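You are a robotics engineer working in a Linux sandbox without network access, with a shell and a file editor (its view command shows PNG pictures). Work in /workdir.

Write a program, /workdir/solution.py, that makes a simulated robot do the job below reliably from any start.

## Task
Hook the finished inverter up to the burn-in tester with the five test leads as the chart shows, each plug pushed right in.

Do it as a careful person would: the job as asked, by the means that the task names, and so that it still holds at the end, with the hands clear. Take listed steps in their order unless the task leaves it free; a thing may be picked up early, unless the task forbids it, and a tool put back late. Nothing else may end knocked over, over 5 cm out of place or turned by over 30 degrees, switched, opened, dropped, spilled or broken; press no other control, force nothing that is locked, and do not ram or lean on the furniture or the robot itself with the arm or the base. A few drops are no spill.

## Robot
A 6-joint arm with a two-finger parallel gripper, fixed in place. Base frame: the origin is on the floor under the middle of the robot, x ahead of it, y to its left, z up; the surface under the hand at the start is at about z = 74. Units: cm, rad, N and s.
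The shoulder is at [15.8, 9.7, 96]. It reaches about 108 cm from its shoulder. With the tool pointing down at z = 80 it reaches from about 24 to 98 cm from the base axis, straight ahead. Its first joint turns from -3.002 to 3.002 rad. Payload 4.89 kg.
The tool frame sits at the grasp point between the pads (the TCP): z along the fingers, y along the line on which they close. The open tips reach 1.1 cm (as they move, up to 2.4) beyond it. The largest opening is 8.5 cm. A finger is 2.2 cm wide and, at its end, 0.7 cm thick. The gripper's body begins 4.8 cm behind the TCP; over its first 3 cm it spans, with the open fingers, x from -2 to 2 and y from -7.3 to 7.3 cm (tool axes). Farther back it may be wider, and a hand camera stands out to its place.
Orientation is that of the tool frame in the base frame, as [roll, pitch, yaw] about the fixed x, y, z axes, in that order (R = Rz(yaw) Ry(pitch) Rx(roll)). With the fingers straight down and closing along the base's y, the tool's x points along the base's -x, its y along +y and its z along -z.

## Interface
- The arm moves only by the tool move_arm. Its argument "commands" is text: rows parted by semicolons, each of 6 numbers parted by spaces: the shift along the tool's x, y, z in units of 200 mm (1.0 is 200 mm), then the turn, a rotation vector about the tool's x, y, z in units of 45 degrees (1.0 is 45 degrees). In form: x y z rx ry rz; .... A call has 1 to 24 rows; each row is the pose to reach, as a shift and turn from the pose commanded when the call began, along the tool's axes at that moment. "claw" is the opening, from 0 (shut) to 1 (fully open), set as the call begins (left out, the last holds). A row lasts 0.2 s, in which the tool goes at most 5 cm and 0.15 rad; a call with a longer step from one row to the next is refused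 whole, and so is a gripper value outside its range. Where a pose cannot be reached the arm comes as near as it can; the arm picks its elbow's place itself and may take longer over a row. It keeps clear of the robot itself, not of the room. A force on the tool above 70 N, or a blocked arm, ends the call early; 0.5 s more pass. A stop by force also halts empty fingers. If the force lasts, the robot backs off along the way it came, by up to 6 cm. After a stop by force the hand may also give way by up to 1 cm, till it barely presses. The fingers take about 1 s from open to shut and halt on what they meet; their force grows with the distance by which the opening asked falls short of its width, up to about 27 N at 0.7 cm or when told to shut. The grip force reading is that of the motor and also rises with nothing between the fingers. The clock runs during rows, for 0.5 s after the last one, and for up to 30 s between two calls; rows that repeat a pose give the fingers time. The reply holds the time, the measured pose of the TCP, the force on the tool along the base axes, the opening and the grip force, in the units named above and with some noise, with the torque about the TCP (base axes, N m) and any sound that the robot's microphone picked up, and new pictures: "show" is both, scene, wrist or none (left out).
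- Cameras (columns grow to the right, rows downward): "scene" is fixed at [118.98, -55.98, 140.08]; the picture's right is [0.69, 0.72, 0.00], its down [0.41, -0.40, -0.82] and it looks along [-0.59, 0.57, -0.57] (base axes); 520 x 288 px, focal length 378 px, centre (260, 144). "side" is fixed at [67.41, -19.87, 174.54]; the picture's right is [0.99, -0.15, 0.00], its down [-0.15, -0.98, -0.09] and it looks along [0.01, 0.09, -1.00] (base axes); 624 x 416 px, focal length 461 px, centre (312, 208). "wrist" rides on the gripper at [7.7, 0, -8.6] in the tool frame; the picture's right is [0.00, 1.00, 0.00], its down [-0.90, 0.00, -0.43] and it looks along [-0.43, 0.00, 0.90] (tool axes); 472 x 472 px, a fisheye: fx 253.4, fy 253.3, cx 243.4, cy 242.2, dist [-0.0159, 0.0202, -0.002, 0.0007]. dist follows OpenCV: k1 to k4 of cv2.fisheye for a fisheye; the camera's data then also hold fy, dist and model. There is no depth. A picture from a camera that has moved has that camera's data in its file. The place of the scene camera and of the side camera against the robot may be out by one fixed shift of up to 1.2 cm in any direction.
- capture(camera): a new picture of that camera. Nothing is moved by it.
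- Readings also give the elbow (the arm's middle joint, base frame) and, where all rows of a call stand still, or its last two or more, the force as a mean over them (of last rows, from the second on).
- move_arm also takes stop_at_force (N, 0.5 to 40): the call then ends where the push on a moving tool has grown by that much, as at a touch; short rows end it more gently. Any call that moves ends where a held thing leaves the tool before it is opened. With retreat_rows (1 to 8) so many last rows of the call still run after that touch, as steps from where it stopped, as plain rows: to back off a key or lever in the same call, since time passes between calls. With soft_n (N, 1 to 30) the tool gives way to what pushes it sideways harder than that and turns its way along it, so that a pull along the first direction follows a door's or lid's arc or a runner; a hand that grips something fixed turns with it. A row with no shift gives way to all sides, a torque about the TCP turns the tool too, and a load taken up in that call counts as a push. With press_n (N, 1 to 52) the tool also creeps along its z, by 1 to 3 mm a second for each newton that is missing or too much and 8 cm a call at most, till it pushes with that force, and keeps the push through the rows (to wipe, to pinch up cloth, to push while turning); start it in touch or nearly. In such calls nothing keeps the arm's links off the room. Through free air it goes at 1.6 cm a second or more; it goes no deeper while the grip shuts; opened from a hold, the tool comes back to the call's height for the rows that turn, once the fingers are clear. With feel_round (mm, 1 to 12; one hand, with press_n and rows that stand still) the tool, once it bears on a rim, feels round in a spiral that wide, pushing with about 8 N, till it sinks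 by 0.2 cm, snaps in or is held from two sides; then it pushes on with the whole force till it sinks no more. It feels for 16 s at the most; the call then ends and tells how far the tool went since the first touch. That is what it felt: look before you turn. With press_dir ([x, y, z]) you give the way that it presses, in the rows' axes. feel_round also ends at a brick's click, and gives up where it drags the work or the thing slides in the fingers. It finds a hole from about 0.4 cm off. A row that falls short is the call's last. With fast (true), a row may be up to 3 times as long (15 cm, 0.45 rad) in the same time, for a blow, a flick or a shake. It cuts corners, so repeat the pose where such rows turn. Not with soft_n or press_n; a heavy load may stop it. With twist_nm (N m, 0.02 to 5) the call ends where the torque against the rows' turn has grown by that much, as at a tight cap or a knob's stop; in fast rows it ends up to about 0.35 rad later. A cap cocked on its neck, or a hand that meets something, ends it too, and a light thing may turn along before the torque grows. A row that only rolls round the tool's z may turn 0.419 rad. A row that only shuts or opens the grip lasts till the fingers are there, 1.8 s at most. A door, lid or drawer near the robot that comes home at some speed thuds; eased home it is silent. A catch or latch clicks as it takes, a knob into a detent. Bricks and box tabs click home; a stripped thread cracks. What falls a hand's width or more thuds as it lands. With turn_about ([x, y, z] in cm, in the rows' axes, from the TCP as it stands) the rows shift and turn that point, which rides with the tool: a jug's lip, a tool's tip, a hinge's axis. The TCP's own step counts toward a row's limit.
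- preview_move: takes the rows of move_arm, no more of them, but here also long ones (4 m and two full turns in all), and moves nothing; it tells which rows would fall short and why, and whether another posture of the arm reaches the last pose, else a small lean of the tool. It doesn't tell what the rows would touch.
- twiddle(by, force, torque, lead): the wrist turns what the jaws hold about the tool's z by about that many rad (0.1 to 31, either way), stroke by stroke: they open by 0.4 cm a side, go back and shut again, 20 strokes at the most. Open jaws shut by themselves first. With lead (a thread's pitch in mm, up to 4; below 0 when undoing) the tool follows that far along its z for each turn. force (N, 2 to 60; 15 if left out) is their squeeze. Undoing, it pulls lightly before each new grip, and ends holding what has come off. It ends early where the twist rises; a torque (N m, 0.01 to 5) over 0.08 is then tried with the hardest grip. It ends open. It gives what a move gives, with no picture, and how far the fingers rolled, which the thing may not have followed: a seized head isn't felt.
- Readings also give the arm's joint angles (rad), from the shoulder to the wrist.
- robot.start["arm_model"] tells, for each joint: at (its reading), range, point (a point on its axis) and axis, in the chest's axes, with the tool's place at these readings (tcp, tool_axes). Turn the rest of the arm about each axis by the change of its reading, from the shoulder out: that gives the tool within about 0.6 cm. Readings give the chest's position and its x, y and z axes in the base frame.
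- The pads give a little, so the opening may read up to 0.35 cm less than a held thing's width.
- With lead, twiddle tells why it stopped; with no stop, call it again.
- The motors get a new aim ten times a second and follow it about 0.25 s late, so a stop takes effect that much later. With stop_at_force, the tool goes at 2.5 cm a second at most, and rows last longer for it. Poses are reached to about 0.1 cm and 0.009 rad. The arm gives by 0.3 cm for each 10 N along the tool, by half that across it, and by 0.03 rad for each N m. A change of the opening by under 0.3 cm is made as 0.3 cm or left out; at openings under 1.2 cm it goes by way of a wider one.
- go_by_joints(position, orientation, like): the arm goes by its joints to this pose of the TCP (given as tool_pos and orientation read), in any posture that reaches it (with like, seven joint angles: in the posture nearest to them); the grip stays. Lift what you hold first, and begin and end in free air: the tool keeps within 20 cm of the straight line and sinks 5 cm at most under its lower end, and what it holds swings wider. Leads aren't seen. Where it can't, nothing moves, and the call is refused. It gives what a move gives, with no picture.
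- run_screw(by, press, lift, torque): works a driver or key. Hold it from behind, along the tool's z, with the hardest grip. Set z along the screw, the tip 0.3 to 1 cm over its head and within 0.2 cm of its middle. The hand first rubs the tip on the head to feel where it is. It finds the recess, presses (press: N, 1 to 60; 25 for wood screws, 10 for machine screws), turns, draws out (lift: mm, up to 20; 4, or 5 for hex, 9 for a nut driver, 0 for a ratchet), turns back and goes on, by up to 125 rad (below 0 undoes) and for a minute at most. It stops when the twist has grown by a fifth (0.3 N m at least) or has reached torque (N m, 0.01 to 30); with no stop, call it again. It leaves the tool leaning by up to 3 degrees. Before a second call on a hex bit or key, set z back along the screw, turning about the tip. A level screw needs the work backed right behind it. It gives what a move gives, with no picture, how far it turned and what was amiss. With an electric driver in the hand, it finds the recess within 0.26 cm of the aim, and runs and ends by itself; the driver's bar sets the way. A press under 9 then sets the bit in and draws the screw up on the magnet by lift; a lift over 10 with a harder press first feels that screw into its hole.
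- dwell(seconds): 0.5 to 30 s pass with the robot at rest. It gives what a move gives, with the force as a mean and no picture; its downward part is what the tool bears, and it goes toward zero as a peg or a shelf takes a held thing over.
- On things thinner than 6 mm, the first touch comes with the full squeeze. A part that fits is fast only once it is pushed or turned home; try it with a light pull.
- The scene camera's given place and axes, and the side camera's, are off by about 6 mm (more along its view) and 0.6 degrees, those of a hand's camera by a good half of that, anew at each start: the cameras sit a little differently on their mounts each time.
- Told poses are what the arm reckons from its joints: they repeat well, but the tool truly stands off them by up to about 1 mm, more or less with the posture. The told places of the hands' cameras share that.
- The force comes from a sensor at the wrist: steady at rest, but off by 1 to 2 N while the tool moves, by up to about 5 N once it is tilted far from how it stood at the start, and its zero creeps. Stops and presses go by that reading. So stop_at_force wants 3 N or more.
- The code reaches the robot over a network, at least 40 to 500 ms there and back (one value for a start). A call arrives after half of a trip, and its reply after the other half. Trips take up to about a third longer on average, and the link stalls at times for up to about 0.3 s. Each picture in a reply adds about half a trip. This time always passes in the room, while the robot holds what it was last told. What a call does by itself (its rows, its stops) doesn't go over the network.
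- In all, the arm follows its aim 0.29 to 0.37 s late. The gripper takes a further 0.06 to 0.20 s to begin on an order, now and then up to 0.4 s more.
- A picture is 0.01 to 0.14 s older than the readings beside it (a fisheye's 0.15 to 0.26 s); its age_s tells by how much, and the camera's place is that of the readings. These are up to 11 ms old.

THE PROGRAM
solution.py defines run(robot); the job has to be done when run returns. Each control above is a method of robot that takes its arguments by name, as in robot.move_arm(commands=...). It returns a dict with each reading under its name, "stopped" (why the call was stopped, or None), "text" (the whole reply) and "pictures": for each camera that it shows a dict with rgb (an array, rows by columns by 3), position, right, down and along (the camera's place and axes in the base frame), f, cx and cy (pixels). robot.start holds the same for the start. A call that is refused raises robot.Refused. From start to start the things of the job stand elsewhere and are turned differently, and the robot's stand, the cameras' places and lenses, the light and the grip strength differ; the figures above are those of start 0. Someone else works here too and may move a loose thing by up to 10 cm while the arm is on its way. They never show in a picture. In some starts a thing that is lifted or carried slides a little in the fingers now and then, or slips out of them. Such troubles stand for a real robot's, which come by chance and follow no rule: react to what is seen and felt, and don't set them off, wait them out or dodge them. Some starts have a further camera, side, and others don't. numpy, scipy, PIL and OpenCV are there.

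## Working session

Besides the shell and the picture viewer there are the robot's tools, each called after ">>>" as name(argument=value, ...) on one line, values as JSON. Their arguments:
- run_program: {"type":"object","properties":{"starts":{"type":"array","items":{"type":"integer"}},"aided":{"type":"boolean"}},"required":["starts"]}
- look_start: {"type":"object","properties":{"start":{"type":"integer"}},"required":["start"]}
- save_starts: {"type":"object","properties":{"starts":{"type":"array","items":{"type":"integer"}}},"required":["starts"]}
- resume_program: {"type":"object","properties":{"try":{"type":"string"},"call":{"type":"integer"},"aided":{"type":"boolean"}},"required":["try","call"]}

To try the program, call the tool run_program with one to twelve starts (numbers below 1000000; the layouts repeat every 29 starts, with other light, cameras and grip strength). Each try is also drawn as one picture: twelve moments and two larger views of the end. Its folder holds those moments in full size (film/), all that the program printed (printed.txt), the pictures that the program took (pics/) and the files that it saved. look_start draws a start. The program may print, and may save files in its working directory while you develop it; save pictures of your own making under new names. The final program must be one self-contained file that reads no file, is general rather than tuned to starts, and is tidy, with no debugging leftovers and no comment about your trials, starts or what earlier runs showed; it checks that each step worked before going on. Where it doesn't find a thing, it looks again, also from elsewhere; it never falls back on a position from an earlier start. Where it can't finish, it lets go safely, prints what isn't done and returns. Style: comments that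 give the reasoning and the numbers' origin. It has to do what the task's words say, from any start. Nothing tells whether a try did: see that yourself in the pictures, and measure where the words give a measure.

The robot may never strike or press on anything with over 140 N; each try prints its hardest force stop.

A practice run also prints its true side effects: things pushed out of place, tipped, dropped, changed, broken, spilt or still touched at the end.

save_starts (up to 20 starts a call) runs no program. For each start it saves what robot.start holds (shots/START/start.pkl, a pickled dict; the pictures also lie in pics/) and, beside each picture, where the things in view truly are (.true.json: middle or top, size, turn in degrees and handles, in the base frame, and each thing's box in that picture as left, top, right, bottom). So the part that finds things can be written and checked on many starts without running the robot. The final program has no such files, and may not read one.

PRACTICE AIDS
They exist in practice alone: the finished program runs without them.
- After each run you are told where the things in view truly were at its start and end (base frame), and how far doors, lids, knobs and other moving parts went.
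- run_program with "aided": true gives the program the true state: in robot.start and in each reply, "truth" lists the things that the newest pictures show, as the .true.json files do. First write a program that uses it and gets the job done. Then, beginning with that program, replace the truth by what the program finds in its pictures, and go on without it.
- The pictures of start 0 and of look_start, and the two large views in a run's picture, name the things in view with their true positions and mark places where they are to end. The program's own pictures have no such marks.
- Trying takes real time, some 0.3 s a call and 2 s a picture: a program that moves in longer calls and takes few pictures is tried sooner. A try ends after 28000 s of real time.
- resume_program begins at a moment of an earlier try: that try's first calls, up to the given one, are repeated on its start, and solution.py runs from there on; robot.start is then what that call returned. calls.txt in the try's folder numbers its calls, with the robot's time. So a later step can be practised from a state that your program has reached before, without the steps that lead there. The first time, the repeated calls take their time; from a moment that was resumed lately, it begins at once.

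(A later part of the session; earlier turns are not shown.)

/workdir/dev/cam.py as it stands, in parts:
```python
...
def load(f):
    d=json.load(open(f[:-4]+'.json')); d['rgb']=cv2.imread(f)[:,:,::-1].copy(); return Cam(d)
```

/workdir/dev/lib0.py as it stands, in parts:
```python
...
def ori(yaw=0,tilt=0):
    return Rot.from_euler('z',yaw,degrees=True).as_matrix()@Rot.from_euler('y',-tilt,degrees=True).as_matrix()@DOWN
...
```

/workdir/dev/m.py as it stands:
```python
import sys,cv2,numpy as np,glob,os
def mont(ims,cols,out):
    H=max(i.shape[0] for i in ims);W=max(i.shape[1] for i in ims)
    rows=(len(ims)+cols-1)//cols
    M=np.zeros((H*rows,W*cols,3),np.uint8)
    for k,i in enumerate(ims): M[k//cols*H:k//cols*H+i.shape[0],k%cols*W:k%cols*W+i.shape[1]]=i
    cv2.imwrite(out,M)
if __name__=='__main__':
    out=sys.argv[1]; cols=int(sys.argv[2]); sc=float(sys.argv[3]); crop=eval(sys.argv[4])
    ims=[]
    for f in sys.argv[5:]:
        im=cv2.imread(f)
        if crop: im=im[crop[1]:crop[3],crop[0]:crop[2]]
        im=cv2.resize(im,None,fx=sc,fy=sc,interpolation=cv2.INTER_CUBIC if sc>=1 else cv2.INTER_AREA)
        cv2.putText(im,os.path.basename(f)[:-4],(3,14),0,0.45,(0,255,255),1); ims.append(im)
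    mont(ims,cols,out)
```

```bash
cd /workdir; grep -v -E '^(time|tool_pos|orientation|ft_|finger_gap|gripper_force|joint|elbow|chest|mean)' runs/004_start0/printed.txt | cut -c1-210 | head -120
```

```text
0  t 0.0 [43.64, -18.85, 102.53] [-3.14, 0.0, 3.14] F [0.0, 0.0, 0.0] T [0.0, 0.0, 0.0] gap 8.51 0.1 None
1  t 1.1 [43.57, -23.82, 107.94] [-3.14, 0.003, 3.14] F [-0.2, 0.5, -0.4] T [-0.08, -0.02, -0.02] gap 2.53 0.0 None
===== green T
2  t 4.2 [89.19, -3.96, 88.85] [-3.141, 0.342, -3.137] F [-0.5, -0.5, 0.2] T [0.04, -0.09, 0.02] gap 2.53 0.1 None
3  t 5.6 [89.11, -4.02, 82.9] [3.14, 0.356, 3.135] F [-0.2, 0.0, 0.4] T [-0.03, -0.01, 0.0] gap 2.53 0.0 None
4  t 7.8 [89.17, -4.02, 79.2] [-3.141, 0.344, -3.138] F [-0.4, -0.3, 0.5] T [-0.01, -0.05, 0.02] gap 2.53 0.1 None
5  t 9.3 [89.17, -4.03, 79.19] [-3.141, 0.344, -3.138] F [-0.4, -0.5, 0.4] T [0.01, -0.05, 0.03] gap 1.23 27.1 None
6 lifted t 10.8 [89.18, -3.94, 85.98] [3.141, 0.348, 3.137] F [-0.5, -0.7, 0.1] T [0.04, -0.05, 0.02] gap 1.23 26.8 None
7  t 13.4 [74.32, 3.22, 85.85] [-3.136, 0.347, -1.917] F [0.5, -0.6, -0.5] T [0.08, 0.05, 0.01] gap 1.23 27.0 None
8 hover t 14.7 [74.39, 3.29, 84.34] [3.138, 0.351, -1.92] F [0.0, -0.4, 0.0] T [0.02, 0.0, 0.01] gap 1.23 26.8 None
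9  t 15.7 [74.39, 3.29, 84.35] [3.138, 0.351, -1.92] F [-0.1, -0.3, 0.0] T [0.01, -0.02, -0.01] gap 1.23 27.2 None
10 z83.1 t 17.1 [74.46, 3.22, 84.03] [-3.136, 0.347, -1.917] F [-0.1, 0.0, 0.0] T [-0.02, -0.01, 0.0] gap 1.23 26.4 None
11 z82.9 t 18.4 [74.38, 3.3, 83.83] [-3.136, 0.347, -1.917] F [0.3, -0.2, -0.5] T [0.03, 0.04, 0.01] gap 1.23 26.9 None
12 z82.7 t 19.7 [74.34, 3.2, 83.67] [-3.142, 0.351, -1.918] F [2.1, -1.0, 1.8] T [-0.07, -0.04, 0.0] gap 1.23 27.2 None
13 z82.5 t 21.0 [74.4, 3.21, 83.54] [-3.139, 0.348, -1.918] F [2.1, -3.3, 2.9] T [-0.14, -0.06, 0.0] gap 1.23 26.7 None
14 z82.3 t 22.4 [74.41, 3.22, 83.43] [3.142, 0.347, -1.927] F [2.1, -4.4, 6.5] T [-0.2, -0.06, -0.01] gap 1.23 26.4 None
15 z82.1 t 23.7 [74.41, 3.22, 82.96] [3.14, 0.346, -1.918] F [2.3, -4.9, 5.1] T [-0.17, -0.05, 0.01] gap 1.23 26.5 None
16 z81.9 t 25.0 [74.39, 3.23, 82.94] [-3.139, 0.347, -1.918] F [1.2, -7.9, 5.6] T [-0.32, -0.06, -0.01] gap 1.23 26.6 None
17 z81.7 t 26.3 [74.4, 3.22, 82.8] [-3.139, 0.347, -1.918] F [0.7, -7.6, 9.5] T [-0.3, 0.04, 0.0] gap 1.23 27.3 None
18 z81.5 t 27.6 [74.38, 3.21, 82.69] [-3.14, 0.354, -1.92] F [0.4, -9.9, 15.0] T [-0.25, -0.05, -0.01] gap 1.23 26.9 None
19 z81.3 t 28.9 [74.4, 3.21, 82.59] [3.141, 0.353, -1.921] F [-0.4, -11.5, 22.1] T [-0.25, 0.01, 0.0] gap 1.23 26.5 None
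20 z81.1 t 30.3 [74.43, 3.29, 82.16] [-3.138, 0.348, -1.923] F [-0.9, -10.7, 24.3] T [-0.06, -0.04, 0.01] gap 1.23 26.8 None
21 z80.9 t 31.6 [74.42, 3.26, 82.13] [-3.138, 0.356, -1.917] F [-1.0, -9.7, 31.3] T [-0.1, -0.04, -0.02] gap 1.23 26.9 None
22 z80.7 t 33.1 [74.44, 3.33, 81.92] [-3.142, 0.344, -1.918] F [-0.7, -7.8, 37.7] T [-0.46, -0.47, -0.03] gap 1.23 26.9 None
23  t 35.8 [74.44, 3.33, 81.91] [-3.142, 0.344, -1.918] F [0.1, -0.6, 0.1] T [0.05, 0.04, 0.0] gap 2.53 0.1 None
24  t 37.0 [74.27, 3.71, 88.09] [3.126, 0.351, -1.925] F [-0.4, -0.3, -0.4] T [0.03, -0.06, -0.06] gap 2.56 0.1 None
[('green plug', [48.5, -4.0, 76.9], 0), ('green plug', [74.5, 3.6, 79.9], 1)]
===== green I
25  t 39.9 [48.54, -3.98, 89.09] [3.14, -0.005, -3.14] F [0.1, -0.1, -0.1] T [0.02, 0.01, 0.0] gap 2.53 0.0 None
26  t 41.2 [48.47, -3.95, 82.98] [-3.138, 0.0, -3.14] F [0.3, -0.2, 0.7] T [0.02, 0.05, 0.02] gap 2.53 0.0 None
27  t 43.4 [48.54, -4.05, 79.24] [3.138, 0.005, 3.135] F [0.3, -0.4, 0.5] T [0.05, 0.03, -0.01] gap 2.53 0.0 None
28  t 44.7 [48.54, -4.05, 79.23] [3.138, 0.005, 3.135] F [0.2, -0.2, 0.7] T [0.02, 0.03, -0.01] gap 1.27 26.5 None
29 lifted t 46.2 [48.48, -3.97, 86.06] [-3.138, 0.0, -3.14] F [0.2, -0.3, -0.6] T [0.03, 0.03, -0.01] gap 1.27 27.4 None
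30  t 48.8 [64.7, 3.66, 85.87] [3.14, -0.003, 1.921] F [-0.4, -0.2, 0.0] T [0.03, -0.07, -0.02] gap 1.27 27.0 None
31 hover t 50.1 [64.74, 3.54, 84.48] [-3.135, 0.0, 1.922] F [0.5, 0.0, 0.4] T [-0.01, 0.07, 0.02] gap 1.27 26.8 None
32  t 51.1 [64.64, 3.62, 84.4] [3.14, -0.005, 1.922] F [0.0, -0.2, 0.3] T [0.04, 0.01, 0.0] gap 1.27 26.7 None
33 z83.1 t 52.4 [64.7, 3.58, 84.07] [3.136, 0.003, 1.922] F [0.1, -0.2, 0.2] T [0.04, 0.03, -0.01] gap 1.27 26.9 None
34 z82.9 t 53.7 [64.74, 3.55, 83.9] [-3.138, -0.002, 1.916] F [0.1, 0.2, 0.5] T [-0.01, 0.01, 0.01] gap 1.27 27.2 None
35 z82.7 t 55.0 [64.7, 3.59, 83.75] [3.14, 0.009, 1.915] F [1.4, -1.5, 1.6] T [-0.07, -0.09, 0.0] gap 1.27 26.7 None
36 z82.5 t 56.4 [64.74, 3.55, 83.58] [3.14, 0.0, 1.921] F [2.3, -3.0, 2.3] T [-0.12, -0.1, 0.0] gap 1.27 26.9 None
37 z82.3 t 57.7 [64.74, 3.58, 83.48] [3.142, 0.003, 1.922] F [1.2, -5.5, 7.2] T [-0.2, 0.01, 0.0] gap 1.27 26.5 None
38 z82.1 t 59.0 [64.7, 3.6, 83.17] [3.138, 0.0, 1.921] F [2.4, -3.6, 8.9] T [-0.17, -0.08, 0.0] gap 1.27 27.4 None
39 z81.9 t 60.3 [64.73, 3.63, 83.07] [3.142, 0.0, 1.92] F [2.6, -4.1, 11.0] T [-0.05, -0.1, -0.01] gap 1.27 27.1 None
40 z81.7 t 61.7 [64.72, 3.62, 83.02] [3.14, -0.003, 1.918] F [0.1, -4.0, 19.7] T [-0.13, -0.01, -0.01] gap 1.27 27.0 None
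41 z81.5 t 63.0 [64.73, 3.6, 82.61] [3.14, -0.003, 1.918] F [1.5, -1.6, 23.0] T [-0.03, -0.02, 0.0] gap 1.23 27.1 None
42 z81.3 t 64.3 [64.74, 3.58, 82.16] [-3.142, -0.003, 1.918] F [2.7, -2.7, 19.0] T [0.02, 0.01, 0.01] gap 1.23 27.0 None
43 z81.1 t 65.6 [64.73, 3.6, 82.13] [3.14, 0.004, 1.927] F [4.5, -3.7, 19.4] T [0.08, 0.0, 0.01] gap 1.23 26.5 None
44 z80.9 t 67.0 [64.73, 3.6, 82.12] [-3.141, 0.005, 1.918] F [3.4, -3.6, 24.8] T [0.04, 0.01, 0.0] gap 1.23 26.7 None
45 z80.7 t 68.3 [64.73, 3.64, 81.66] [-3.141, 0.0, 1.918] F [3.5, -3.7, 22.3] T [0.44, -0.15, -0.01] gap 1.23 27.2 None
46  t 71.0 [64.73, 3.64, 81.66] [-3.141, 0.0, 1.918] F [0.4, 0.0, 0.7] T [-0.01, 0.06, 0.01] gap 2.53 0.1 None
47  t 72.3 [64.47, 3.7, 88.59] [-3.131, -0.011, 1.918] F [0.2, -0.2, -0.7] T [0.02, 0.01, 0.0] gap 2.53 0.1 None
[('green plug', [64.7, 3.6, 79.9], 1), ('green plug', [74.5, 3.6, 79.9], 0)]
===== blue T
48  t 75.2 [91.86, -6.67, 88.99] [-3.142, 0.349, -3.137] F [-0.5, -0.2, 0.5] T [-0.04, -0.07, 0.01] gap 2.53 0.1 None
49  t 76.5 [91.75, -6.68, 82.94] [-3.142, 0.351, 3.136] F [-0.5, -0.5, 0.6] T [0.02, -0.05, 0.03] gap 2.53 0.1 None
50  t 78.7 [91.75, -6.67, 79.19] [-3.141, 0.351, -3.138] F [-0.1, -0.4, 0.9] T [0.0, 0.02, 0.03] gap 2.53 0.0 None
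51  t 80.0 [91.75, -6.69, 79.19] [-3.141, 0.351, -3.136] F [-0.5, -1.0, 0.7] T [-0.02, -0.03, 0.02] gap 1.23 27.0 None
52 lifted t 81.5 [91.71, -6.69, 85.9] [3.141, 0.344, 3.14] F [-0.9, -0.8, -0.4] T [0.07, -0.1, 0.03] gap 1.23 26.5 None
53  t 84.1 [79.84, 3.29, 85.94] [3.14, 0.351, -1.92] F [0.1, 0.0, -0.3] T [0.01, 0.0, -0.02] gap 1.23 27.3 None
54 hover t 85.4 [79.76, 3.21, 84.31] [-3.134, 0.347, -1.918] F [-0.1, -0.2, -0.1] T [0.0, -0.01, -0.01] gap 1.23 26.5 None
55  t 86.4 [79.85, 3.27, 84.32] [3.14, 0.351, -1.92] F [0.2, -0.3, 0.1] T [0.0, 0.04, 0.0] gap 1.23 26.5 None
56  t 87.8 [79.71, 3.19, 83.51] [3.14, 0.351, -1.92] F [0.2, -0.4, 0.4] T [0.01, 0.04, 0.02] gap 1.23 26.9 stopped in row 1: the force on the tool changed by as much as was asked; the commanded pose now lies on
57  t 92.8 [79.71, 3.17, 82.16] [3.138, 0.36, -1.918] F [-0.7, -0.2, 3.3] T [0.13, 0.05, 0.01] gap 1.23 26.8 stopped in row 10: it sank and bears again, or is held from two sides; the commanded pose is now the 
the tool went since the first touch: [-0.03, -0.05, -1.21]
heard: snap
stopped in row 10: it sank and bears again, or is held from two sides; the commanded pose is now the measured one
58  t 94.5 [79.72, 3.17, 82.05] [3.138, 0.36, -1.918] F [-0.3, -0.4, 0.1] T [0.03, -0.02, -0.02] gap 2.56 0.1 None
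59  t 95.6 [79.75, 3.21, 90.13] [-3.142, 0.347, -1.918] F [0.3, -0.3, -0.8] T [0.05, 0.06, -0.01] gap 2.53 0.1 None
[('blue plug', [45.9, -6.7, 76.9], 0), ('blue plug', [79.8, 3.6, 79.9], 0)]
===== blue I
60  t 98.5 [45.85, -6.58, 88.96] [3.141, 0.005, 3.14] F [0.4, 0.2, -0.5] T [-0.03, 0.07, -0.01] gap 2.53 0.1 None
61  t 99.8 [45.9, -6.71, 83.0] [3.14, -0.002, 3.142] F [0.0, 0.2, 0.4] T [-0.03, -0.01, 0.01] gap 2.53 0.0 None
62  t 102.1 [45.91, -6.7, 79.21] [3.14, -0.002, 3.142] F [0.0, -0.3, 0.4] T [0.03, -0.01, 0.01] gap 2.53 0.1 None
63  t 103.6 [45.91, -6.7, 79.21] [3.14, -0.002, 3.142] F [-0.1, -0.2, 0.7] T [0.03, -0.03, 0.01] gap 1.23 26.2 None
64 lifted t 105.1 [45.89, -6.71, 85.97] [-3.137, 0.004, -3.141] F [0.2, 0.1, -0.9] T [0.0, 0.01, -0.02] gap 1.23 26.9 None
65  t 107.7 [60.46, 3.62, 85.95] [-3.136, 0.003, 1.92] F [-0.6, -0.3, -0.1] T [0.04, -0.09, -0.01] gap 1.23 26.7 None
66 hover t 109.0 [60.47, 3.59, 84.39] [3.138, 0.0, 1.922] F [-0.2, -0.1, 0.4] T [0.03, -0.03, 0.01] gap 1.23 26.8 None
67  t 109.9 [60.47, 3.58, 84.39] [3.141, -0.009, 1.911] F [-0.2, 0.5, 0.2] T [-0.05, -0.03, 0.0] gap 1.23 27.2 None
68  t 111.3 [60.51, 3.6, 83.51] [-3.138, 0.003, 1.92] F [1.3, 0.6, 0.5] T [0.03, -0.02, 0.0] gap 1.23 26.4 stopped in row 1: the force on the tool changed by as much as was asked; the commanded pose now lies on
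69  t 115.7 [60.55, 3.6, 82.21] [-3.136, 0.001, 1.92] F [0.5, -0.2, 0.9] T [0.05, -0.1, 0.0] gap 1.23 27.3 stopped in row 10: it sank and bears again, or is held from two sides; the commanded pose is now the me
the tool went since the first touch: [0.01, 0.02, -1.17]
heard: snap
stopped in row 10: it sank and bears again, or is held from two sides; the commanded pose is now the measured one
70  t 117.6 [60.54, 3.6, 82.21] [-3.136, 0.001, 1.92] F [-0.3, -0.3, 0.4] T [0.06, -0.06, 0.02] gap 2.56 0.2 None
71  t 118.8 [60.6, 3.6, 90.2] [-3.138, 0.003, 1.92] F [0.4, 0.2, -0.6] T [-0.03, 0.06, -0.01] gap 2.56 0.1 None
[('blue plug', [60.5, 3.6, 79.9], 0), ('blue plug', [79.8, 3.6, 79.9], 0)]
===== brown I
72  t 121.4 [48.49, -9.38, 88.88] [3.142, 0.005, -3.141] F [0.2, 0.2, 0.3] T [-0.03, 0.04, -0.01] gap 2.53 0.1 None
73  t 122.8 [48.49, -9.36, 83.02] [3.138, -0.002, 3.142] F [0.3, 0.3, 0.6] T [-0.03, 0.04, 0.01] gap 2.53 0.1 None
74  t 125.0 [48.5, -9.41, 79.23] [3.138, -0.002, 3.142] F [0.4, 0.1, 0.4] T [-0.02, 0.04, 0.01] gap 2.53 0.1 None
75  t 126.3 [48.5, -9.4, 79.23] [3.138, -0.002, 3.142] F [0.2, 0.2, 0.5] T [-0.03, 0.02, 0.01] gap 1.23 26.6 None
76 lifted t 127.8 [48.48, -9.39, 85.93] [-3.14, 0.005, 3.141] F [0.5, -0.3, -0.9] T [0.03, 0.03, -0.01] gap 1.23 26.7 None
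77  t 130.5 [56.23, 3.63, 85.94] [3.141, 0.002, 1.922] F [0.1, -0.6, -0.3] T [0.07, -0.02, -0.01] gap 1.23 26.6 None
78 hover t 131.8 [56.18, 3.56, 84.47] [3.14, 0.0, 1.92] F [-0.4, 0.1, 0.0] T [-0.03, -0.08, 0.0] gap 1.23 26.6 None
79  t 132.8 [56.17, 3.55, 84.39] [-3.135, 0.004, 1.92] F [0.0, -0.3, -0.1] T [0.02, -0.03, 0.02] gap 1.23 26.6 None
80  t 134.2 [56.29, 3.6, 83.54] [3.138, 0.003, 1.92] F [2.8, -2.2, 0.0] T [-0.01, -0.05, 0.01] gap 1.23 26.3 stopped in row 1: the force on the tool changed by as much as was asked; the commanded pose now lies 
81  t 138.2 [56.4, 3.53, 82.23] [-3.131, -0.024, 1.918] F [0.7, -0.6, 1.2] T [0.07, 0.02, 0.0] gap 1.23 27.1 stopped in row 10: it sank and bears again, or is held from two sides; the commanded pose is now the 
the tool went since the first touch: [0.07, -0.08, -1.2]
heard: snap
stopped in row 10: it sank and bears again, or is held from two sides; the commanded pose is now the measured one
82  t 140.1 [56.4, 3.53, 82.23] [-3.131, -0.024, 1.918] F [0.2, -0.2, 0.3] T [0.05, 0.03, 0.0] gap 2.56 0.0 None
83  t 141.3 [56.43, 3.48, 90.21] [3.138, 0.002, 1.918] F [0.2, 0.1, -0.7] T [0.0, 0.02, 0.0] gap 2.56 0.1 None
[('brown plug', [56.3, 3.6, 79.9], 1), ('brown plug', [89.4, -9.5, 76.9], 3)]
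===== brown T
84  t 144.1 [89.17, -9.29, 88.71] [3.14, 0.342, -3.138] F [-0.4, -0.1, 0.3] T [-0.01, -0.06, 0.01] gap 2.56 0.1 None
85  t 145.4 [89.19, -9.39, 82.98] [-3.138, 0.351, 3.137] F [-0.4, -0.8, 0.4] T [0.08, -0.04, 0.04] gap 2.53 0.0 None
86  t 147.7 [89.16, -9.41, 79.15] [-3.138, 0.351, -3.136] F [-0.1, -0.3, 0.4] T [0.03, -0.01, 0.02] gap 2.53 0.1 None
87  t 149.0 [89.18, -9.42, 79.17] [3.138, 0.344, -3.14] F [0.4, -0.5, 0.9] T [0.0, 0.0, 0.02] gap 1.23 27.2 None
88 lifted t 150.5 [89.1, -9.37, 85.91] [3.138, 0.356, -3.14] F [-0.8, -0.3, -0.3] T [0.02, -0.11, 0.01] gap 1.23 27.4 None
89  t 153.1 [85.14, 3.32, 85.9] [-3.14, 0.344, -1.925] F [-0.4, -1.0, -0.3] T [0.11, -0.01, 0.0] gap 1.23 27.2 None
90 hover t 154.4 [85.2, 3.27, 84.35] [3.134, 0.347, -1.918] F [0.2, -0.6, 0.2] T [0.01, 0.07, 0.03] gap 1.23 27.1 None
91  t 155.4 [85.2, 3.27, 84.37] [-3.135, 0.353, -1.914] F [-0.2, -0.5, 0.0] T [0.01, 0.01, 0.01] gap 1.23 26.8 None
92  t 156.9 [85.11, 3.22, 83.4] [-3.14, 0.344, -1.925] F [-0.4, 0.3, 0.5] T [-0.03, 0.04, -0.01] gap 1.23 26.8 stopped in row 1: the force on the tool changed by as much as was asked; the commanded pose now lie
93  t 162.6 [85.17, 3.27, 82.15] [3.136, 0.339, -1.927] F [-0.4, 0.3, 2.8] T [-0.03, 0.03, -0.01] gap 1.23 26.8 stopped in row 10: it sank and bears again, or is held from two sides; the commanded pose is now t
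the tool went since the first touch: [0.03, 0.04, -0.7]
heard: snap
stopped in row 10: it sank and bears again, or is held from two sides; the commanded pose is now the measured one
94  t 164.5 [85.15, 3.27, 82.03] [3.136, 0.339, -1.927] F [-0.2, 0.0, 0.4] T [-0.03, -0.01, -0.01] gap 2.56 0.0 None
95  t 165.6 [85.22, 3.26, 90.12] [-3.14, 0.347, -1.916] F [-0.1, -0.3, -0.3] T [0.05, 0.0, -0.02] gap 2.56 0.1 None
[('brown plug', [56.3, 3.6, 79.9], 0), ('brown plug', [85.2, 3.5, 79.9], 1)]
```

View /workdir/runs/004_start0/film.png

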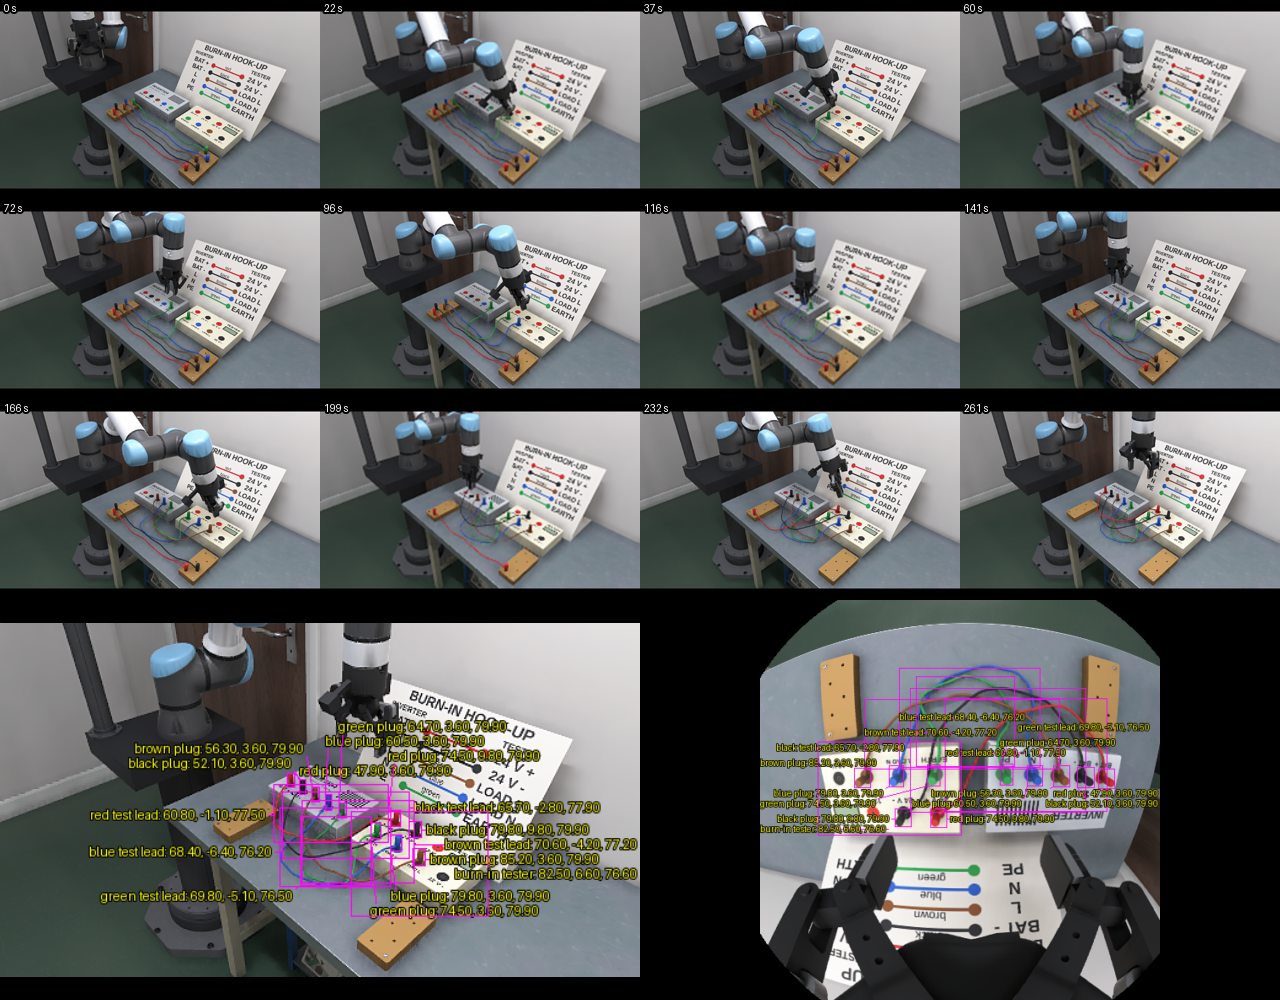

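```bash
cd /workdir && ls runs/004_start0/pics/*side.png; python3 dev/m.py view/a.png 4 1.6 "(160,60,450,270)" $(ls runs/004_start0/pics/*side.png | tail -10); grep -v -E '^(time|tool_pos|orientation|ft_|finger_gap|gripper_force|joint|elbow|chest|mean)' runs/004_start0/printed.txt | cut -c1-170 | sed -n 121,175p;  grep -c snap runs/004_start0/printed.txt; python3 - <<'E'
import pickle
L=pickle.load(open('/workdir/runs/004_start0/log.pkl','rb'))
for i,(t,r) in enumerate(L):
    if 'heard' in r['text']: print(i,t,r.get('heard'),[k for k in r.keys()][-6:], r.get('the tool went since the first touch'))
E
```

```text
runs/004_start0/pics/000_side.png
runs/004_start0/pics/031_side.png
runs/004_start0/pics/061_side.png
runs/004_start0/pics/077_side.png
runs/004_start0/pics/093_side.png
runs/004_start0/pics/108_side.png
runs/004_start0/pics/123_side.png
runs/004_start0/pics/138_side.png
runs/004_start0/pics/152_side.png
runs/004_start0/pics/166_side.png
runs/004_start0/pics/180_side.png
===== black T
96  t 168.4 [91.72, -12.08, 88.83] [3.138, 0.348, 3.136] F [-0.7, 0.5, 0.0] T [-0.1, -0.1, -0.02] gap 2.53 0.1 None
97  t 169.7 [91.74, -12.12, 82.95] [-3.14, 0.351, -3.136] F [-0.1, -0.3, 0.6] T [0.03, 0.01, 0.02] gap 2.53 0.1 None
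98  t 172.0 [91.7, -12.13, 79.12] [-3.14, 0.351, 3.138] F [-0.7, -0.6, 1.0] T [0.05, -0.06, 0.05] gap 2.53 0.0 None
99  t 173.3 [91.69, -12.13, 79.11] [-3.14, 0.351, 3.138] F [-0.4, -0.6, 1.0] T [0.05, -0.02, 0.04] gap 1.23 26.6 None
100 lifted t 174.8 [91.86, -12.08, 85.94] [3.138, 0.346, -3.138] F [-0.5, -0.1, -0.8] T [-0.01, -0.08, -0.02] gap 1.23 26.6 None
101  t 176.8 [79.66, 9.72, 85.99] [-3.142, 0.348, -2.536] F [-0.1, -0.7, -0.1] T [0.07, -0.02, 0.04] gap 1.23 26.8 None
102 hover t 178.1 [79.7, 9.52, 84.34] [3.14, 0.347, -2.529] F [-0.5, -0.8, 0.7] T [0.06, -0.03, 0.02] gap 1.23 26.8 None
103  t 179.1 [79.61, 9.61, 84.34] [3.14, 0.347, -2.529] F [-0.5, -0.6, 0.5] T [0.02, -0.04, 0.01] gap 1.23 26.8 None
104  t 180.4 [79.55, 9.62, 83.64] [-3.136, 0.347, -2.532] F [-2.0, -1.6, 0.2] T [-0.05, 0.0, -0.01] gap 1.23 27.1 stopped in row 1: the force on the tool changed by as mu
105  t 184.7 [79.47, 9.5, 82.08] [3.14, 0.372, -2.536] F [-0.6, 0.4, 2.4] T [0.03, -0.01, 0.02] gap 1.23 27.2 stopped in row 10: it sank and bears again, or is held from 
the tool went since the first touch: [-0.05, -0.08, -1.24]
heard: snap
stopped in row 10: it sank and bears again, or is held from two sides; the commanded pose is now the measured one
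106  t 186.6 [79.47, 9.49, 81.98] [3.14, 0.372, -2.536] F [0.0, -0.5, 0.3] T [0.03, 0.03, 0.03] gap 2.56 0.0 None
107  t 187.7 [79.5, 9.51, 90.02] [-3.14, 0.351, -2.534] F [-0.7, -0.2, -0.2] T [0.01, -0.09, -0.03] gap 2.56 0.1 None
[('black plug', [45.9, -12.1, 76.9], 0), ('black plug', [79.8, 9.8, 79.9], 0)]
===== black I
108  t 190.4 [46.03, -12.23, 89.13] [3.141, 0.003, -3.133] F [0.2, 0.1, -0.4] T [-0.02, 0.02, 0.0] gap 2.53 0.0 None
109  t 191.7 [45.87, -12.07, 82.97] [-3.142, 0.0, -3.141] F [0.0, -0.2, 0.2] T [0.02, 0.01, 0.02] gap 2.53 0.0 None
110  t 194.0 [45.85, -12.15, 79.24] [-3.14, 0.0, -3.141] F [-0.2, -0.1, 0.1] T [0.02, -0.02, 0.0] gap 2.53 0.1 None
111  t 195.3 [45.85, -12.14, 79.23] [-3.135, -0.005, 3.142] F [-0.2, -0.2, 0.2] T [0.04, -0.03, 0.01] gap 1.27 26.6 None
112 lifted t 196.8 [45.91, -12.18, 86.03] [3.136, -0.002, 3.14] F [0.0, 0.3, -1.3] T [-0.05, 0.0, 0.0] gap 1.27 26.5 None
113  t 199.4 [52.03, 3.66, 85.95] [-3.14, 0.0, 1.918] F [-0.3, -0.4, -0.6] T [0.08, -0.06, 0.01] gap 1.27 27.1 None
114 hover t 200.7 [51.95, 3.58, 84.4] [-3.14, 0.0, 1.92] F [0.1, -0.2, 0.1] T [0.02, 0.02, 0.02] gap 1.27 26.9 None
115  t 201.7 [51.95, 3.58, 84.41] [-3.14, 0.0, 1.92] F [0.1, -0.2, 0.2] T [0.02, 0.02, 0.02] gap 1.27 27.0 None
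116  t 203.0 [51.98, 3.61, 83.75] [3.131, 0.003, 1.92] F [0.4, 0.1, -0.6] T [0.04, 0.04, 0.01] gap 1.27 26.5 stopped in row 1: the force on the tool changed by as much as
117  t 207.1 [52.1, 3.65, 82.1] [3.14, 0.0, 1.918] F [0.8, -0.4, 2.0] T [0.07, 0.02, 0.01] gap 1.27 26.8 stopped in row 10: it sank and bears again, or is held from two s
the tool went since the first touch: [0.07, 0.01, -1.23]
heard: snap
stopped in row 10: it sank and bears again, or is held from two sides; the commanded pose is now the measured one
118  t 208.8 [52.1, 3.65, 82.11] [3.14, 0.0, 1.918] F [-0.4, -0.2, 0.7] T [0.03, -0.05, 0.01] gap 2.56 0.1 None
119  t 210.0 [52.09, 3.66, 90.04] [3.138, 0.0, 1.918] F [-0.2, -0.3, -0.5] T [0.05, -0.02, 0.0] gap 2.56 0.0 None
[('black plug', [52.1, 3.6, 79.9], 0), ('black plug', [79.8, 9.8, 79.9], 0)]
===== red T
120  t 212.8 [89.22, -14.74, 88.94] [3.141, 0.347, -3.14] F [-1.0, -0.5, 0.1] T [0.03, -0.14, 0.02] gap 2.56 0.0 None
121  t 214.2 [89.19, -14.78, 82.93] [-3.141, 0.351, -3.14] F [-0.4, -0.2, 0.2] T [0.0, -0.06, 0.03] gap 2.53 0.1 None
122  t 216.4 [89.13, -14.81, 79.19] [-3.141, 0.351, -3.14] F [-0.7, -0.4, 0.7] T [0.02, -0.06, 0.02] gap 2.53 0.1 None
123  t 217.7 [89.13, -14.8, 79.18] [-3.141, 0.351, -3.14] F [-0.5, -0.6, 0.7] T [0.03, -0.03, 0.03] gap 1.23 26.9 None
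124 lifted t 219.2 [89.15, -14.81, 85.91] [-3.141, 0.351, -3.14] F [-1.3, -0.4, -0.3] T [0.01, -0.16, 0.0] gap 1.23 26.8 None
125  t 221.5 [74.34, 9.64, 86.01] [3.14, 0.344, -2.536] F [-0.2, -0.6, -0.4] T [0.07, -0.05, 0.02] gap 1.23 26.7 None
126 hover t 222.8 [74.2, 9.63, 84.38] [3.14, 0.352, -2.534] F [-0.7, -0.2, 0.4] T [0.0, -0.08, -0.01] gap 1.23 26.9 None
127  t 223.8 [74.27, 9.56, 84.37] [3.141, 0.344, -2.524] F [-0.7, -0.3, 0.4] T [0.01, -0.08, -0.01] gap 1.23 26.7 None
128  t 225.1 [74.2, 9.58, 83.58] [3.14, 0.351, -2.534] F [-0.5, -1.2, -0.5] T [0.0, -0.02, 0.01] gap 1.23 26.8 stopped in row 1: the force on the tool changed by as much 
129  t 229.2 [74.18, 9.5, 82.16] [3.14, 0.363, -2.533] F [-0.1, -1.5, 2.0] T [0.08, -0.16, 0.0] gap 1.23 26.3 stopped in row 10: it sank and bears again, or is held from 
the tool went since the first touch: [-0.04, -0.03, -1.18]
heard: snap
stopped in row 10: it sank and bears again, or is held from two sides; the commanded pose is now the measured one
130  t 231.2 [74.24, 9.6, 82.11] [3.142, 0.356, -2.533] F [-0.7, -0.3, 0.3] T [-0.01, -0.08, -0.01] gap 2.56 0.0 None
131  t 232.4 [74.23, 9.52, 90.17] [3.138, 0.351, -2.535] F [-0.7, -0.3, -0.5] T [0.04, -0.09, -0.02] gap 2.56 0.0 None
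[('red plug', [48.5, -14.9, 76.9], 0), ('red plug', [74.5, 9.8, 79.9], 0)]
===== red I
132  t 235.1 [48.59, -14.89, 89.01] [3.141, 0.0, -3.137] F [0.3, 0.2, -0.3] T [-0.02, 0.04, 0.0] gap 2.53 0.1 None
133  t 236.4 [48.51, -14.8, 82.99] [-3.138, 0.002, 3.138] F [-0.1, -0.4, 0.0] T [0.06, -0.01, 0.01] gap 2.53 0.0 None
134  t 238.7 [48.52, -14.81, 79.26] [-3.138, 0.002, -3.136] F [0.1, 0.5, 0.3] T [-0.07, 0.0, 0.02] gap 2.53 0.1 None
8
20 z81.1 snap ["joints allow a turn about the tool's z of", 'chest position', 'chest axes', 'heard', 'truth', 'pictures'] None
42 z81.3 snap ["joints allow a turn about the tool's z of", 'chest position', 'chest axes', 'heard', 'truth', 'pictures'] None
57  snap ['chest position', 'chest axes', 'heard', 'stopped in row 10', 'truth', 'pictures'] [-0.03, -0.05, -1.21]
69  snap ['chest position', 'chest axes', 'heard', 'stopped in row 10', 'truth', 'pictures'] [0.01, 0.02, -1.17]
81  snap ['chest position', 'chest axes', 'heard', 'stopped in row 10', 'truth', 'pictures'] [0.07, -0.08, -1.2]
93  snap ['chest position', 'chest axes', 'heard', 'stopped in row 10', 'truth', 'pictures'] [0.03, 0.04, -0.7]
105  snap ['chest position', 'chest axes', 'heard', 'stopped in row 10', 'truth', 'pictures'] [-0.05, -0.08, -1.24]
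117  snap ['chest position', 'chest axes', 'heard', 'stopped in row 10', 'truth', 'pictures'] [0.07, 0.01, -1.23]
129  snap ['chest position', 'chest axes', 'heard', 'stopped in row 10', 'truth', 'pictures'] [-0.04, -0.03, -1.18]
141  snap ['chest position', 'chest axes', 'heard', 'stopped in row 10', 'truth', 'pictures'] [0.23, -0.07, -1.88]
```

View /workdir/view/a.png

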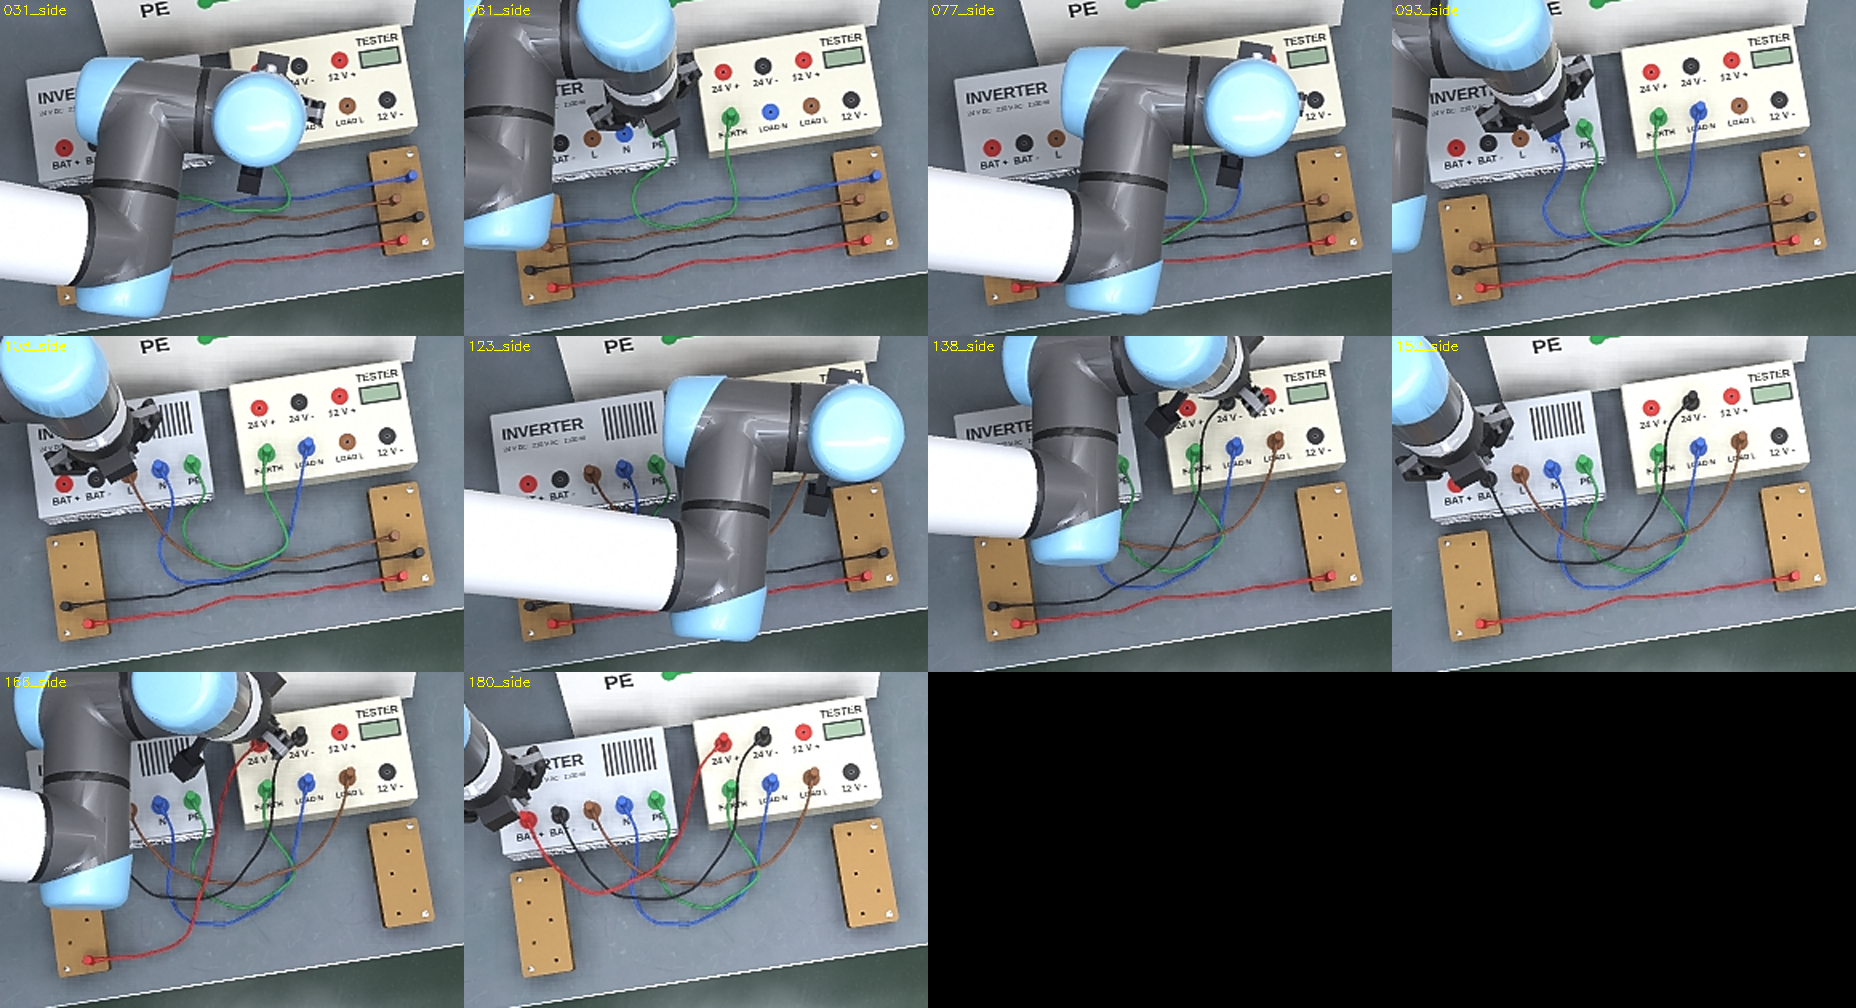

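```bash
cd /workdir && ls -la --time-style=full-iso runs/004_start0 runs/004_start0/pics | head -20; python3 - <<'E'
import pickle,numpy as np,sys
sys.path.insert(0,'dev')
from lib0 import *
L=pickle.load(open('/workdir/runs/004_start0/log.pkl','rb'))
np.set_printoptions(precision=3,suppress=True,linewidth=200)
# reconstruct commanded pose over the first free moves
def pose(r): return np.array(r['tool_pos']),Rot.from_euler('xyz',r['orientation']).as_matrix()
R=ori(0,20);R2=ori(70,20)
def at(xy,z,R): return np.array([xy[0],xy[1],z])-R[:,2],R
p0,R0=pose(L[0][1])
s=(89.5,-4.0);d=(74.5,3.6)
T=[(np.array([p0[0],p0[1]-5,108]),R0),at(s,88,R),at(s,82,R),at(s,78.2,R),None,at(s,85,R),at(d,85,R2),at(d,83.4,R2),at(d,83.4,R2),at(d,83.1,R2),at(d,82.9,R2)]
pc,Rc=p0,R0
for i,t in enumerate(T):
    pm,Rm=pose(L[i][1])
    if t is not None:
        pc=pc+Rc@(Rm.T@(t[0]-pm)); Rc=Rc@Rm.T@t[1]
    pn,Rn=pose(L[i+1][1])
    print(i+1,pn-pc,Rot.from_matrix(Rn@Rc.T).as_rotvec(),L[i+1][1]['joint angles'])
E
```

```text
runs/004_start0:
total 35504
drwxr-xr-x 4 agent agent     4096 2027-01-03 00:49:57.338602843 +0000 .
drwxr-xr-x 4 agent agent     4096 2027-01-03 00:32:41.622559158 +0000 ..
-rw-r--r-- 1 agent agent     3047 1970-01-01 00:00:00.000000000 +0000 calls.txt
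drwxr-xr-x 2 agent agent     4096 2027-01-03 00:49:57.322602842 +0000 film
-rw-r--r-- 1 agent agent  1479298 1970-01-01 00:00:00.000000000 +0000 film.png
-rw-r--r-- 1 agent agent 34815822 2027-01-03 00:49:39.674602098 +0000 log.pkl
drwxr-xr-x 2 agent agent     4096 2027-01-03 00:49:39.639823799 +0000 pics
-rw-r--r-- 1 agent agent    25939 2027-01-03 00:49:39.650602097 +0000 printed.txt
-rw-r--r-- 1 agent agent     3737 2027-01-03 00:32:41.628210061 +0000 solution.py

runs/004_start0/pics:
total 18876
drwxr-xr-x 2 agent agent   4096 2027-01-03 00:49:39.639823799 +0000 .
drwxr-xr-x 4 agent agent   4096 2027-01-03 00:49:57.338602843 +0000 ..
-rw-r--r-- 1 agent agent    197 1970-01-01 00:00:00.000000000 +0000 000_scene.json
-rw-r--r-- 1 agent agent 228744 1970-01-01 00:00:00.000000000 +0000 000_scene.png
-rw-r--r-- 1 agent agent    196 1970-01-01 00:00:00.000000000 +0000 000_side.json
-rw-r--r-- 1 agent agent 340514 1970-01-01 00:00:00.000000000 +0000 000_side.png
1 [-0.07  0.03 -0.06] [-0.    -0.003 -0.   ] [-0.871, -0.152, 0.0, 1.873, 1.724, 1.569, -0.871]
2 [ 0.019  0.07  -0.013] [-0.001  0.004  0.004] [-0.232, 0.773, 0.0, 1.276, 2.382, 1.492, -0.223]
3 [-0.053  0.046 -0.053] [ 0.001 -0.003 -0.002] [-0.234, 0.845, 0.0, 1.325, 2.517, 1.491, -0.213]
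4 [-0.03   0.03   0.008] [0.    0.002 0.002] [-0.234, 0.899, 0.0, 1.323, 2.557, 1.491, -0.223]
5 [-0.03   0.02  -0.002] [0.    0.002 0.002] [-0.234, 0.899, 0.0, 1.323, 2.557, 1.491, -0.223]
6 [0.007 0.077 0.038] [ 0.001  0.003 -0.003] [-0.232, 0.806, 0.0, 1.299, 2.445, 1.494, -0.213]
7 [-0.037  0.058  0.003] [-0.003 -0.001 -0.002] [-0.274, 0.567, 0.0, 1.648, 2.248, 1.225, -1.492]
8 [-0.029  0.065  0.003] [ 0.     0.002 -0.001] [-0.274, 0.593, 0.0, 1.651, 2.267, 1.22, -1.492]
9 [-0.022  0.077  0.014] [0.003 0.004 0.   ] [-0.274, 0.593, 0.0, 1.651, 2.267, 1.22, -1.492]
10 [0.054 0.019 0.004] [-0.001 -0.     0.001] [-0.274, 0.597, 0.0, 1.656, 2.285, 1.225, -1.492]
11 [ 0.051  0.04  -0.006] [-0.004 -0.004  0.002] [-0.272, 0.599, 0.0, 1.66, 2.29, 1.225, -1.491]
```

```bash
cd /workdir && cat > dev/lib1.py <<'E'
import numpy as np, pickle, math, cv2, json
from scipy.spatial.transform import Rotation as Rot
DOWN=np.diag([-1.,1,-1])
def ori(yaw=0,tilt=0):
    return Rot.from_euler('z',yaw,degrees=True).as_matrix()@Rot.from_euler('y',-tilt,degrees=True).as_matrix()@DOWN
class Arm:
    def __init__(s,robot):
        s.r=robot; s.log=[]; s.pc=None; s.take(robot.start)
    def take(s,rep,tag=''):
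        s.rep=rep; s.p=np.array(rep['tool_pos'],float); s.R=Rot.from_euler('xyz',rep['orientation']).as_matrix()
        if s.pc is None or rep['stopped'] or np.linalg.norm(s.pc-s.p)>0.2 or Rot.from_matrix(s.Rc.T@s.R).magnitude()>0.015: s.pc,s.Rc=s.p.copy(),s.R.copy()
        s.log.append((tag,rep))
        print(len(s.log)-1,tag,'t',rep['time'],rep['tool_pos'],rep['orientation'],'F',rep['ft_force'],'gap',rep['finger_gap'],rep['gripper_force'],rep.get('heard',''),(rep['stopped'] or '')[:70])
        return rep
    def send(s,rows,tag='',**kw):
        r=rows[-1]; s.pc=s.pc+s.Rc@r[:3]*20; s.Rc=s.Rc@Rot.from_rotvec(r[3:]*np.pi/4).as_matrix()
        return s.take(s.r.move_arm(commands=';'.join(' '.join('%.5f'%v for v in r) for r in rows),**kw),tag)
    def rows(s,p,R,step=4.5):
        d=s.Rc.T@(np.array(p,float)-s.pc); rv=Rot.from_matrix(s.Rc.T@R).as_rotvec()
        n=max(1,math.ceil(max(np.linalg.norm(d)/step,np.linalg.norm(rv)/0.14)))
        return [np.r_[d*k/n/20,rv*k/n/(np.pi/4)] for k in range(1,n+1)]
    def go(s,p,R=None,step=4.5,hold=0,tag='',**kw):
        R=s.Rc if R is None else R
        rows=s.rows(p,R,step)
        while len(rows)+hold>24:
            s.send(rows[:20]); rows=s.rows(p,R,step)
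        return s.send(rows+[rows[-1]]*hold,tag,**kw)
    def save(s):
        pickle.dump(s.log,open('log.pkl','wb'))
E
cat dev/lib1.py > solution.py; cat >> solution.py <<'E'
def run(robot):
    a=Arm(robot)
    try:
        T=robot.start['truth']
        g=min([t['centre'] for t in T if t['name']=='green plug'])
        O=np.array([g[0]-48.5,g[1]+4.0,0])
        rack={'red':(48.5,-14.8),'black':(45.9,-12.1),'brown':(48.5,-9.4),'blue':(45.9,-6.7),'green':(48.5,-4.0)}
        inv={'red':(47.7,3.6),'black':(51.95,3.6),'brown':(56.2,3.6),'blue':(60.45,3.6),'green':(64.7,3.6)}
        tes={'red':(74.5,9.8),'black':(79.9,9.8),'brown':(85.3,3.6),'blue':(79.9,3.6),'green':(74.5,3.6)}
        def at(xy,z,R,**kw):
            return a.go(np.array([xy[0],xy[1],z])+O-R[:,2]*1.0,R,**kw)
        def tell(col):
            for t in a.rep['truth']:
                if t['name']==col+' plug': print('     ',t['name'],t['centre'],t['yaw'],t['tilt'],'in tool',np.round(a.R.T@(np.array(t['centre'])-a.p),2))
                elif 'plug' not in t['name'] and 'lead' not in t['name']: print('     ',t['name'],np.round(t['centre']-O,2),t.get('yaw'))
        a.go([a.p[0],a.p[1],max(a.p[2],108)])
        a.go(O+[66,-5,106],ori(0,0),hold=1,show='both',tag='S1'); tell('')
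        a.go(O+[66,-4,102],ori(-90,-25),hold=1,show='wrist',tag='S2'); tell('')
        a.go(O+[56,-6,92],ori(-70,0),hold=1,show='wrist',tag='S3'); tell('')
        a.go(O+[66,-2,94],ori(0,20),hold=1,show='wrist',tag='S4'); tell('')
        a.go(O+[82,0,92],ori(70,20),hold=1,show='wrist',tag='S5'); tell('')
        for col in ['green','blue','brown','black','red']:
            for end in (['I','T'] if col in('brown',) else ['T','I']):
                src=rack[col] if end=='I' else (138-rack[col][0],rack[col][1])
                dst=inv[col] if end=='I' else tes[col]
                tilt=0 if end=='I' else 20
                yaw=-70 if end=='I' else (65 if col not in('red','black') else 35)
                R=ori(0,tilt); R2=ori(yaw,tilt)
                print('=====',col,end)
                at(src,87,R,claw=0.35,hold=1,show='wrist',tag='pre '+col+' '+end); tell(col)
                at(src,82.5,R)
                at(src,78.2,R,stop_at_force=6)
                a.go(a.pc,claw=0)
                at(src,86.5,R,hold=1,show='wrist',tag='lifted '+col+' '+end); tell(col)
                at(dst,86.5,R2,hold=1,show='wrist',tag='hover '+col+' '+end); tell(col)
                if a.rep['finger_gap']<0.8:
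                    print('LOST'); a.go(a.pc+[0,0,8],show='both',hold=2,claw=0.35,tag='lost'); tell(col)
                    if 'side' in robot.start['pictures']: robot.capture(camera='side')
                    continue
                at(dst,83.8,R2)
                at(dst,82.2,R2,stop_at_force=4)
                d=R2.T@np.array([0,0,-1.])
                a.send([np.zeros(6)]*10,press_n=30,feel_round=4,press_dir=list(map(float,d)))
                print('     went',a.rep.get('the tool went since the first touch'))
                a.go(a.pc,claw=0.33)
                a.go(a.pc+[0,0,6],R2,hold=1,show='wrist',tag='after '+col+' '+end); tell(col)
        a.go(np.array([68,2,98])+O,ori(0,0),hold=2,show='both',claw=1,tag='final')
    finally:
        a.save()
E
```

```text
(no output)
```

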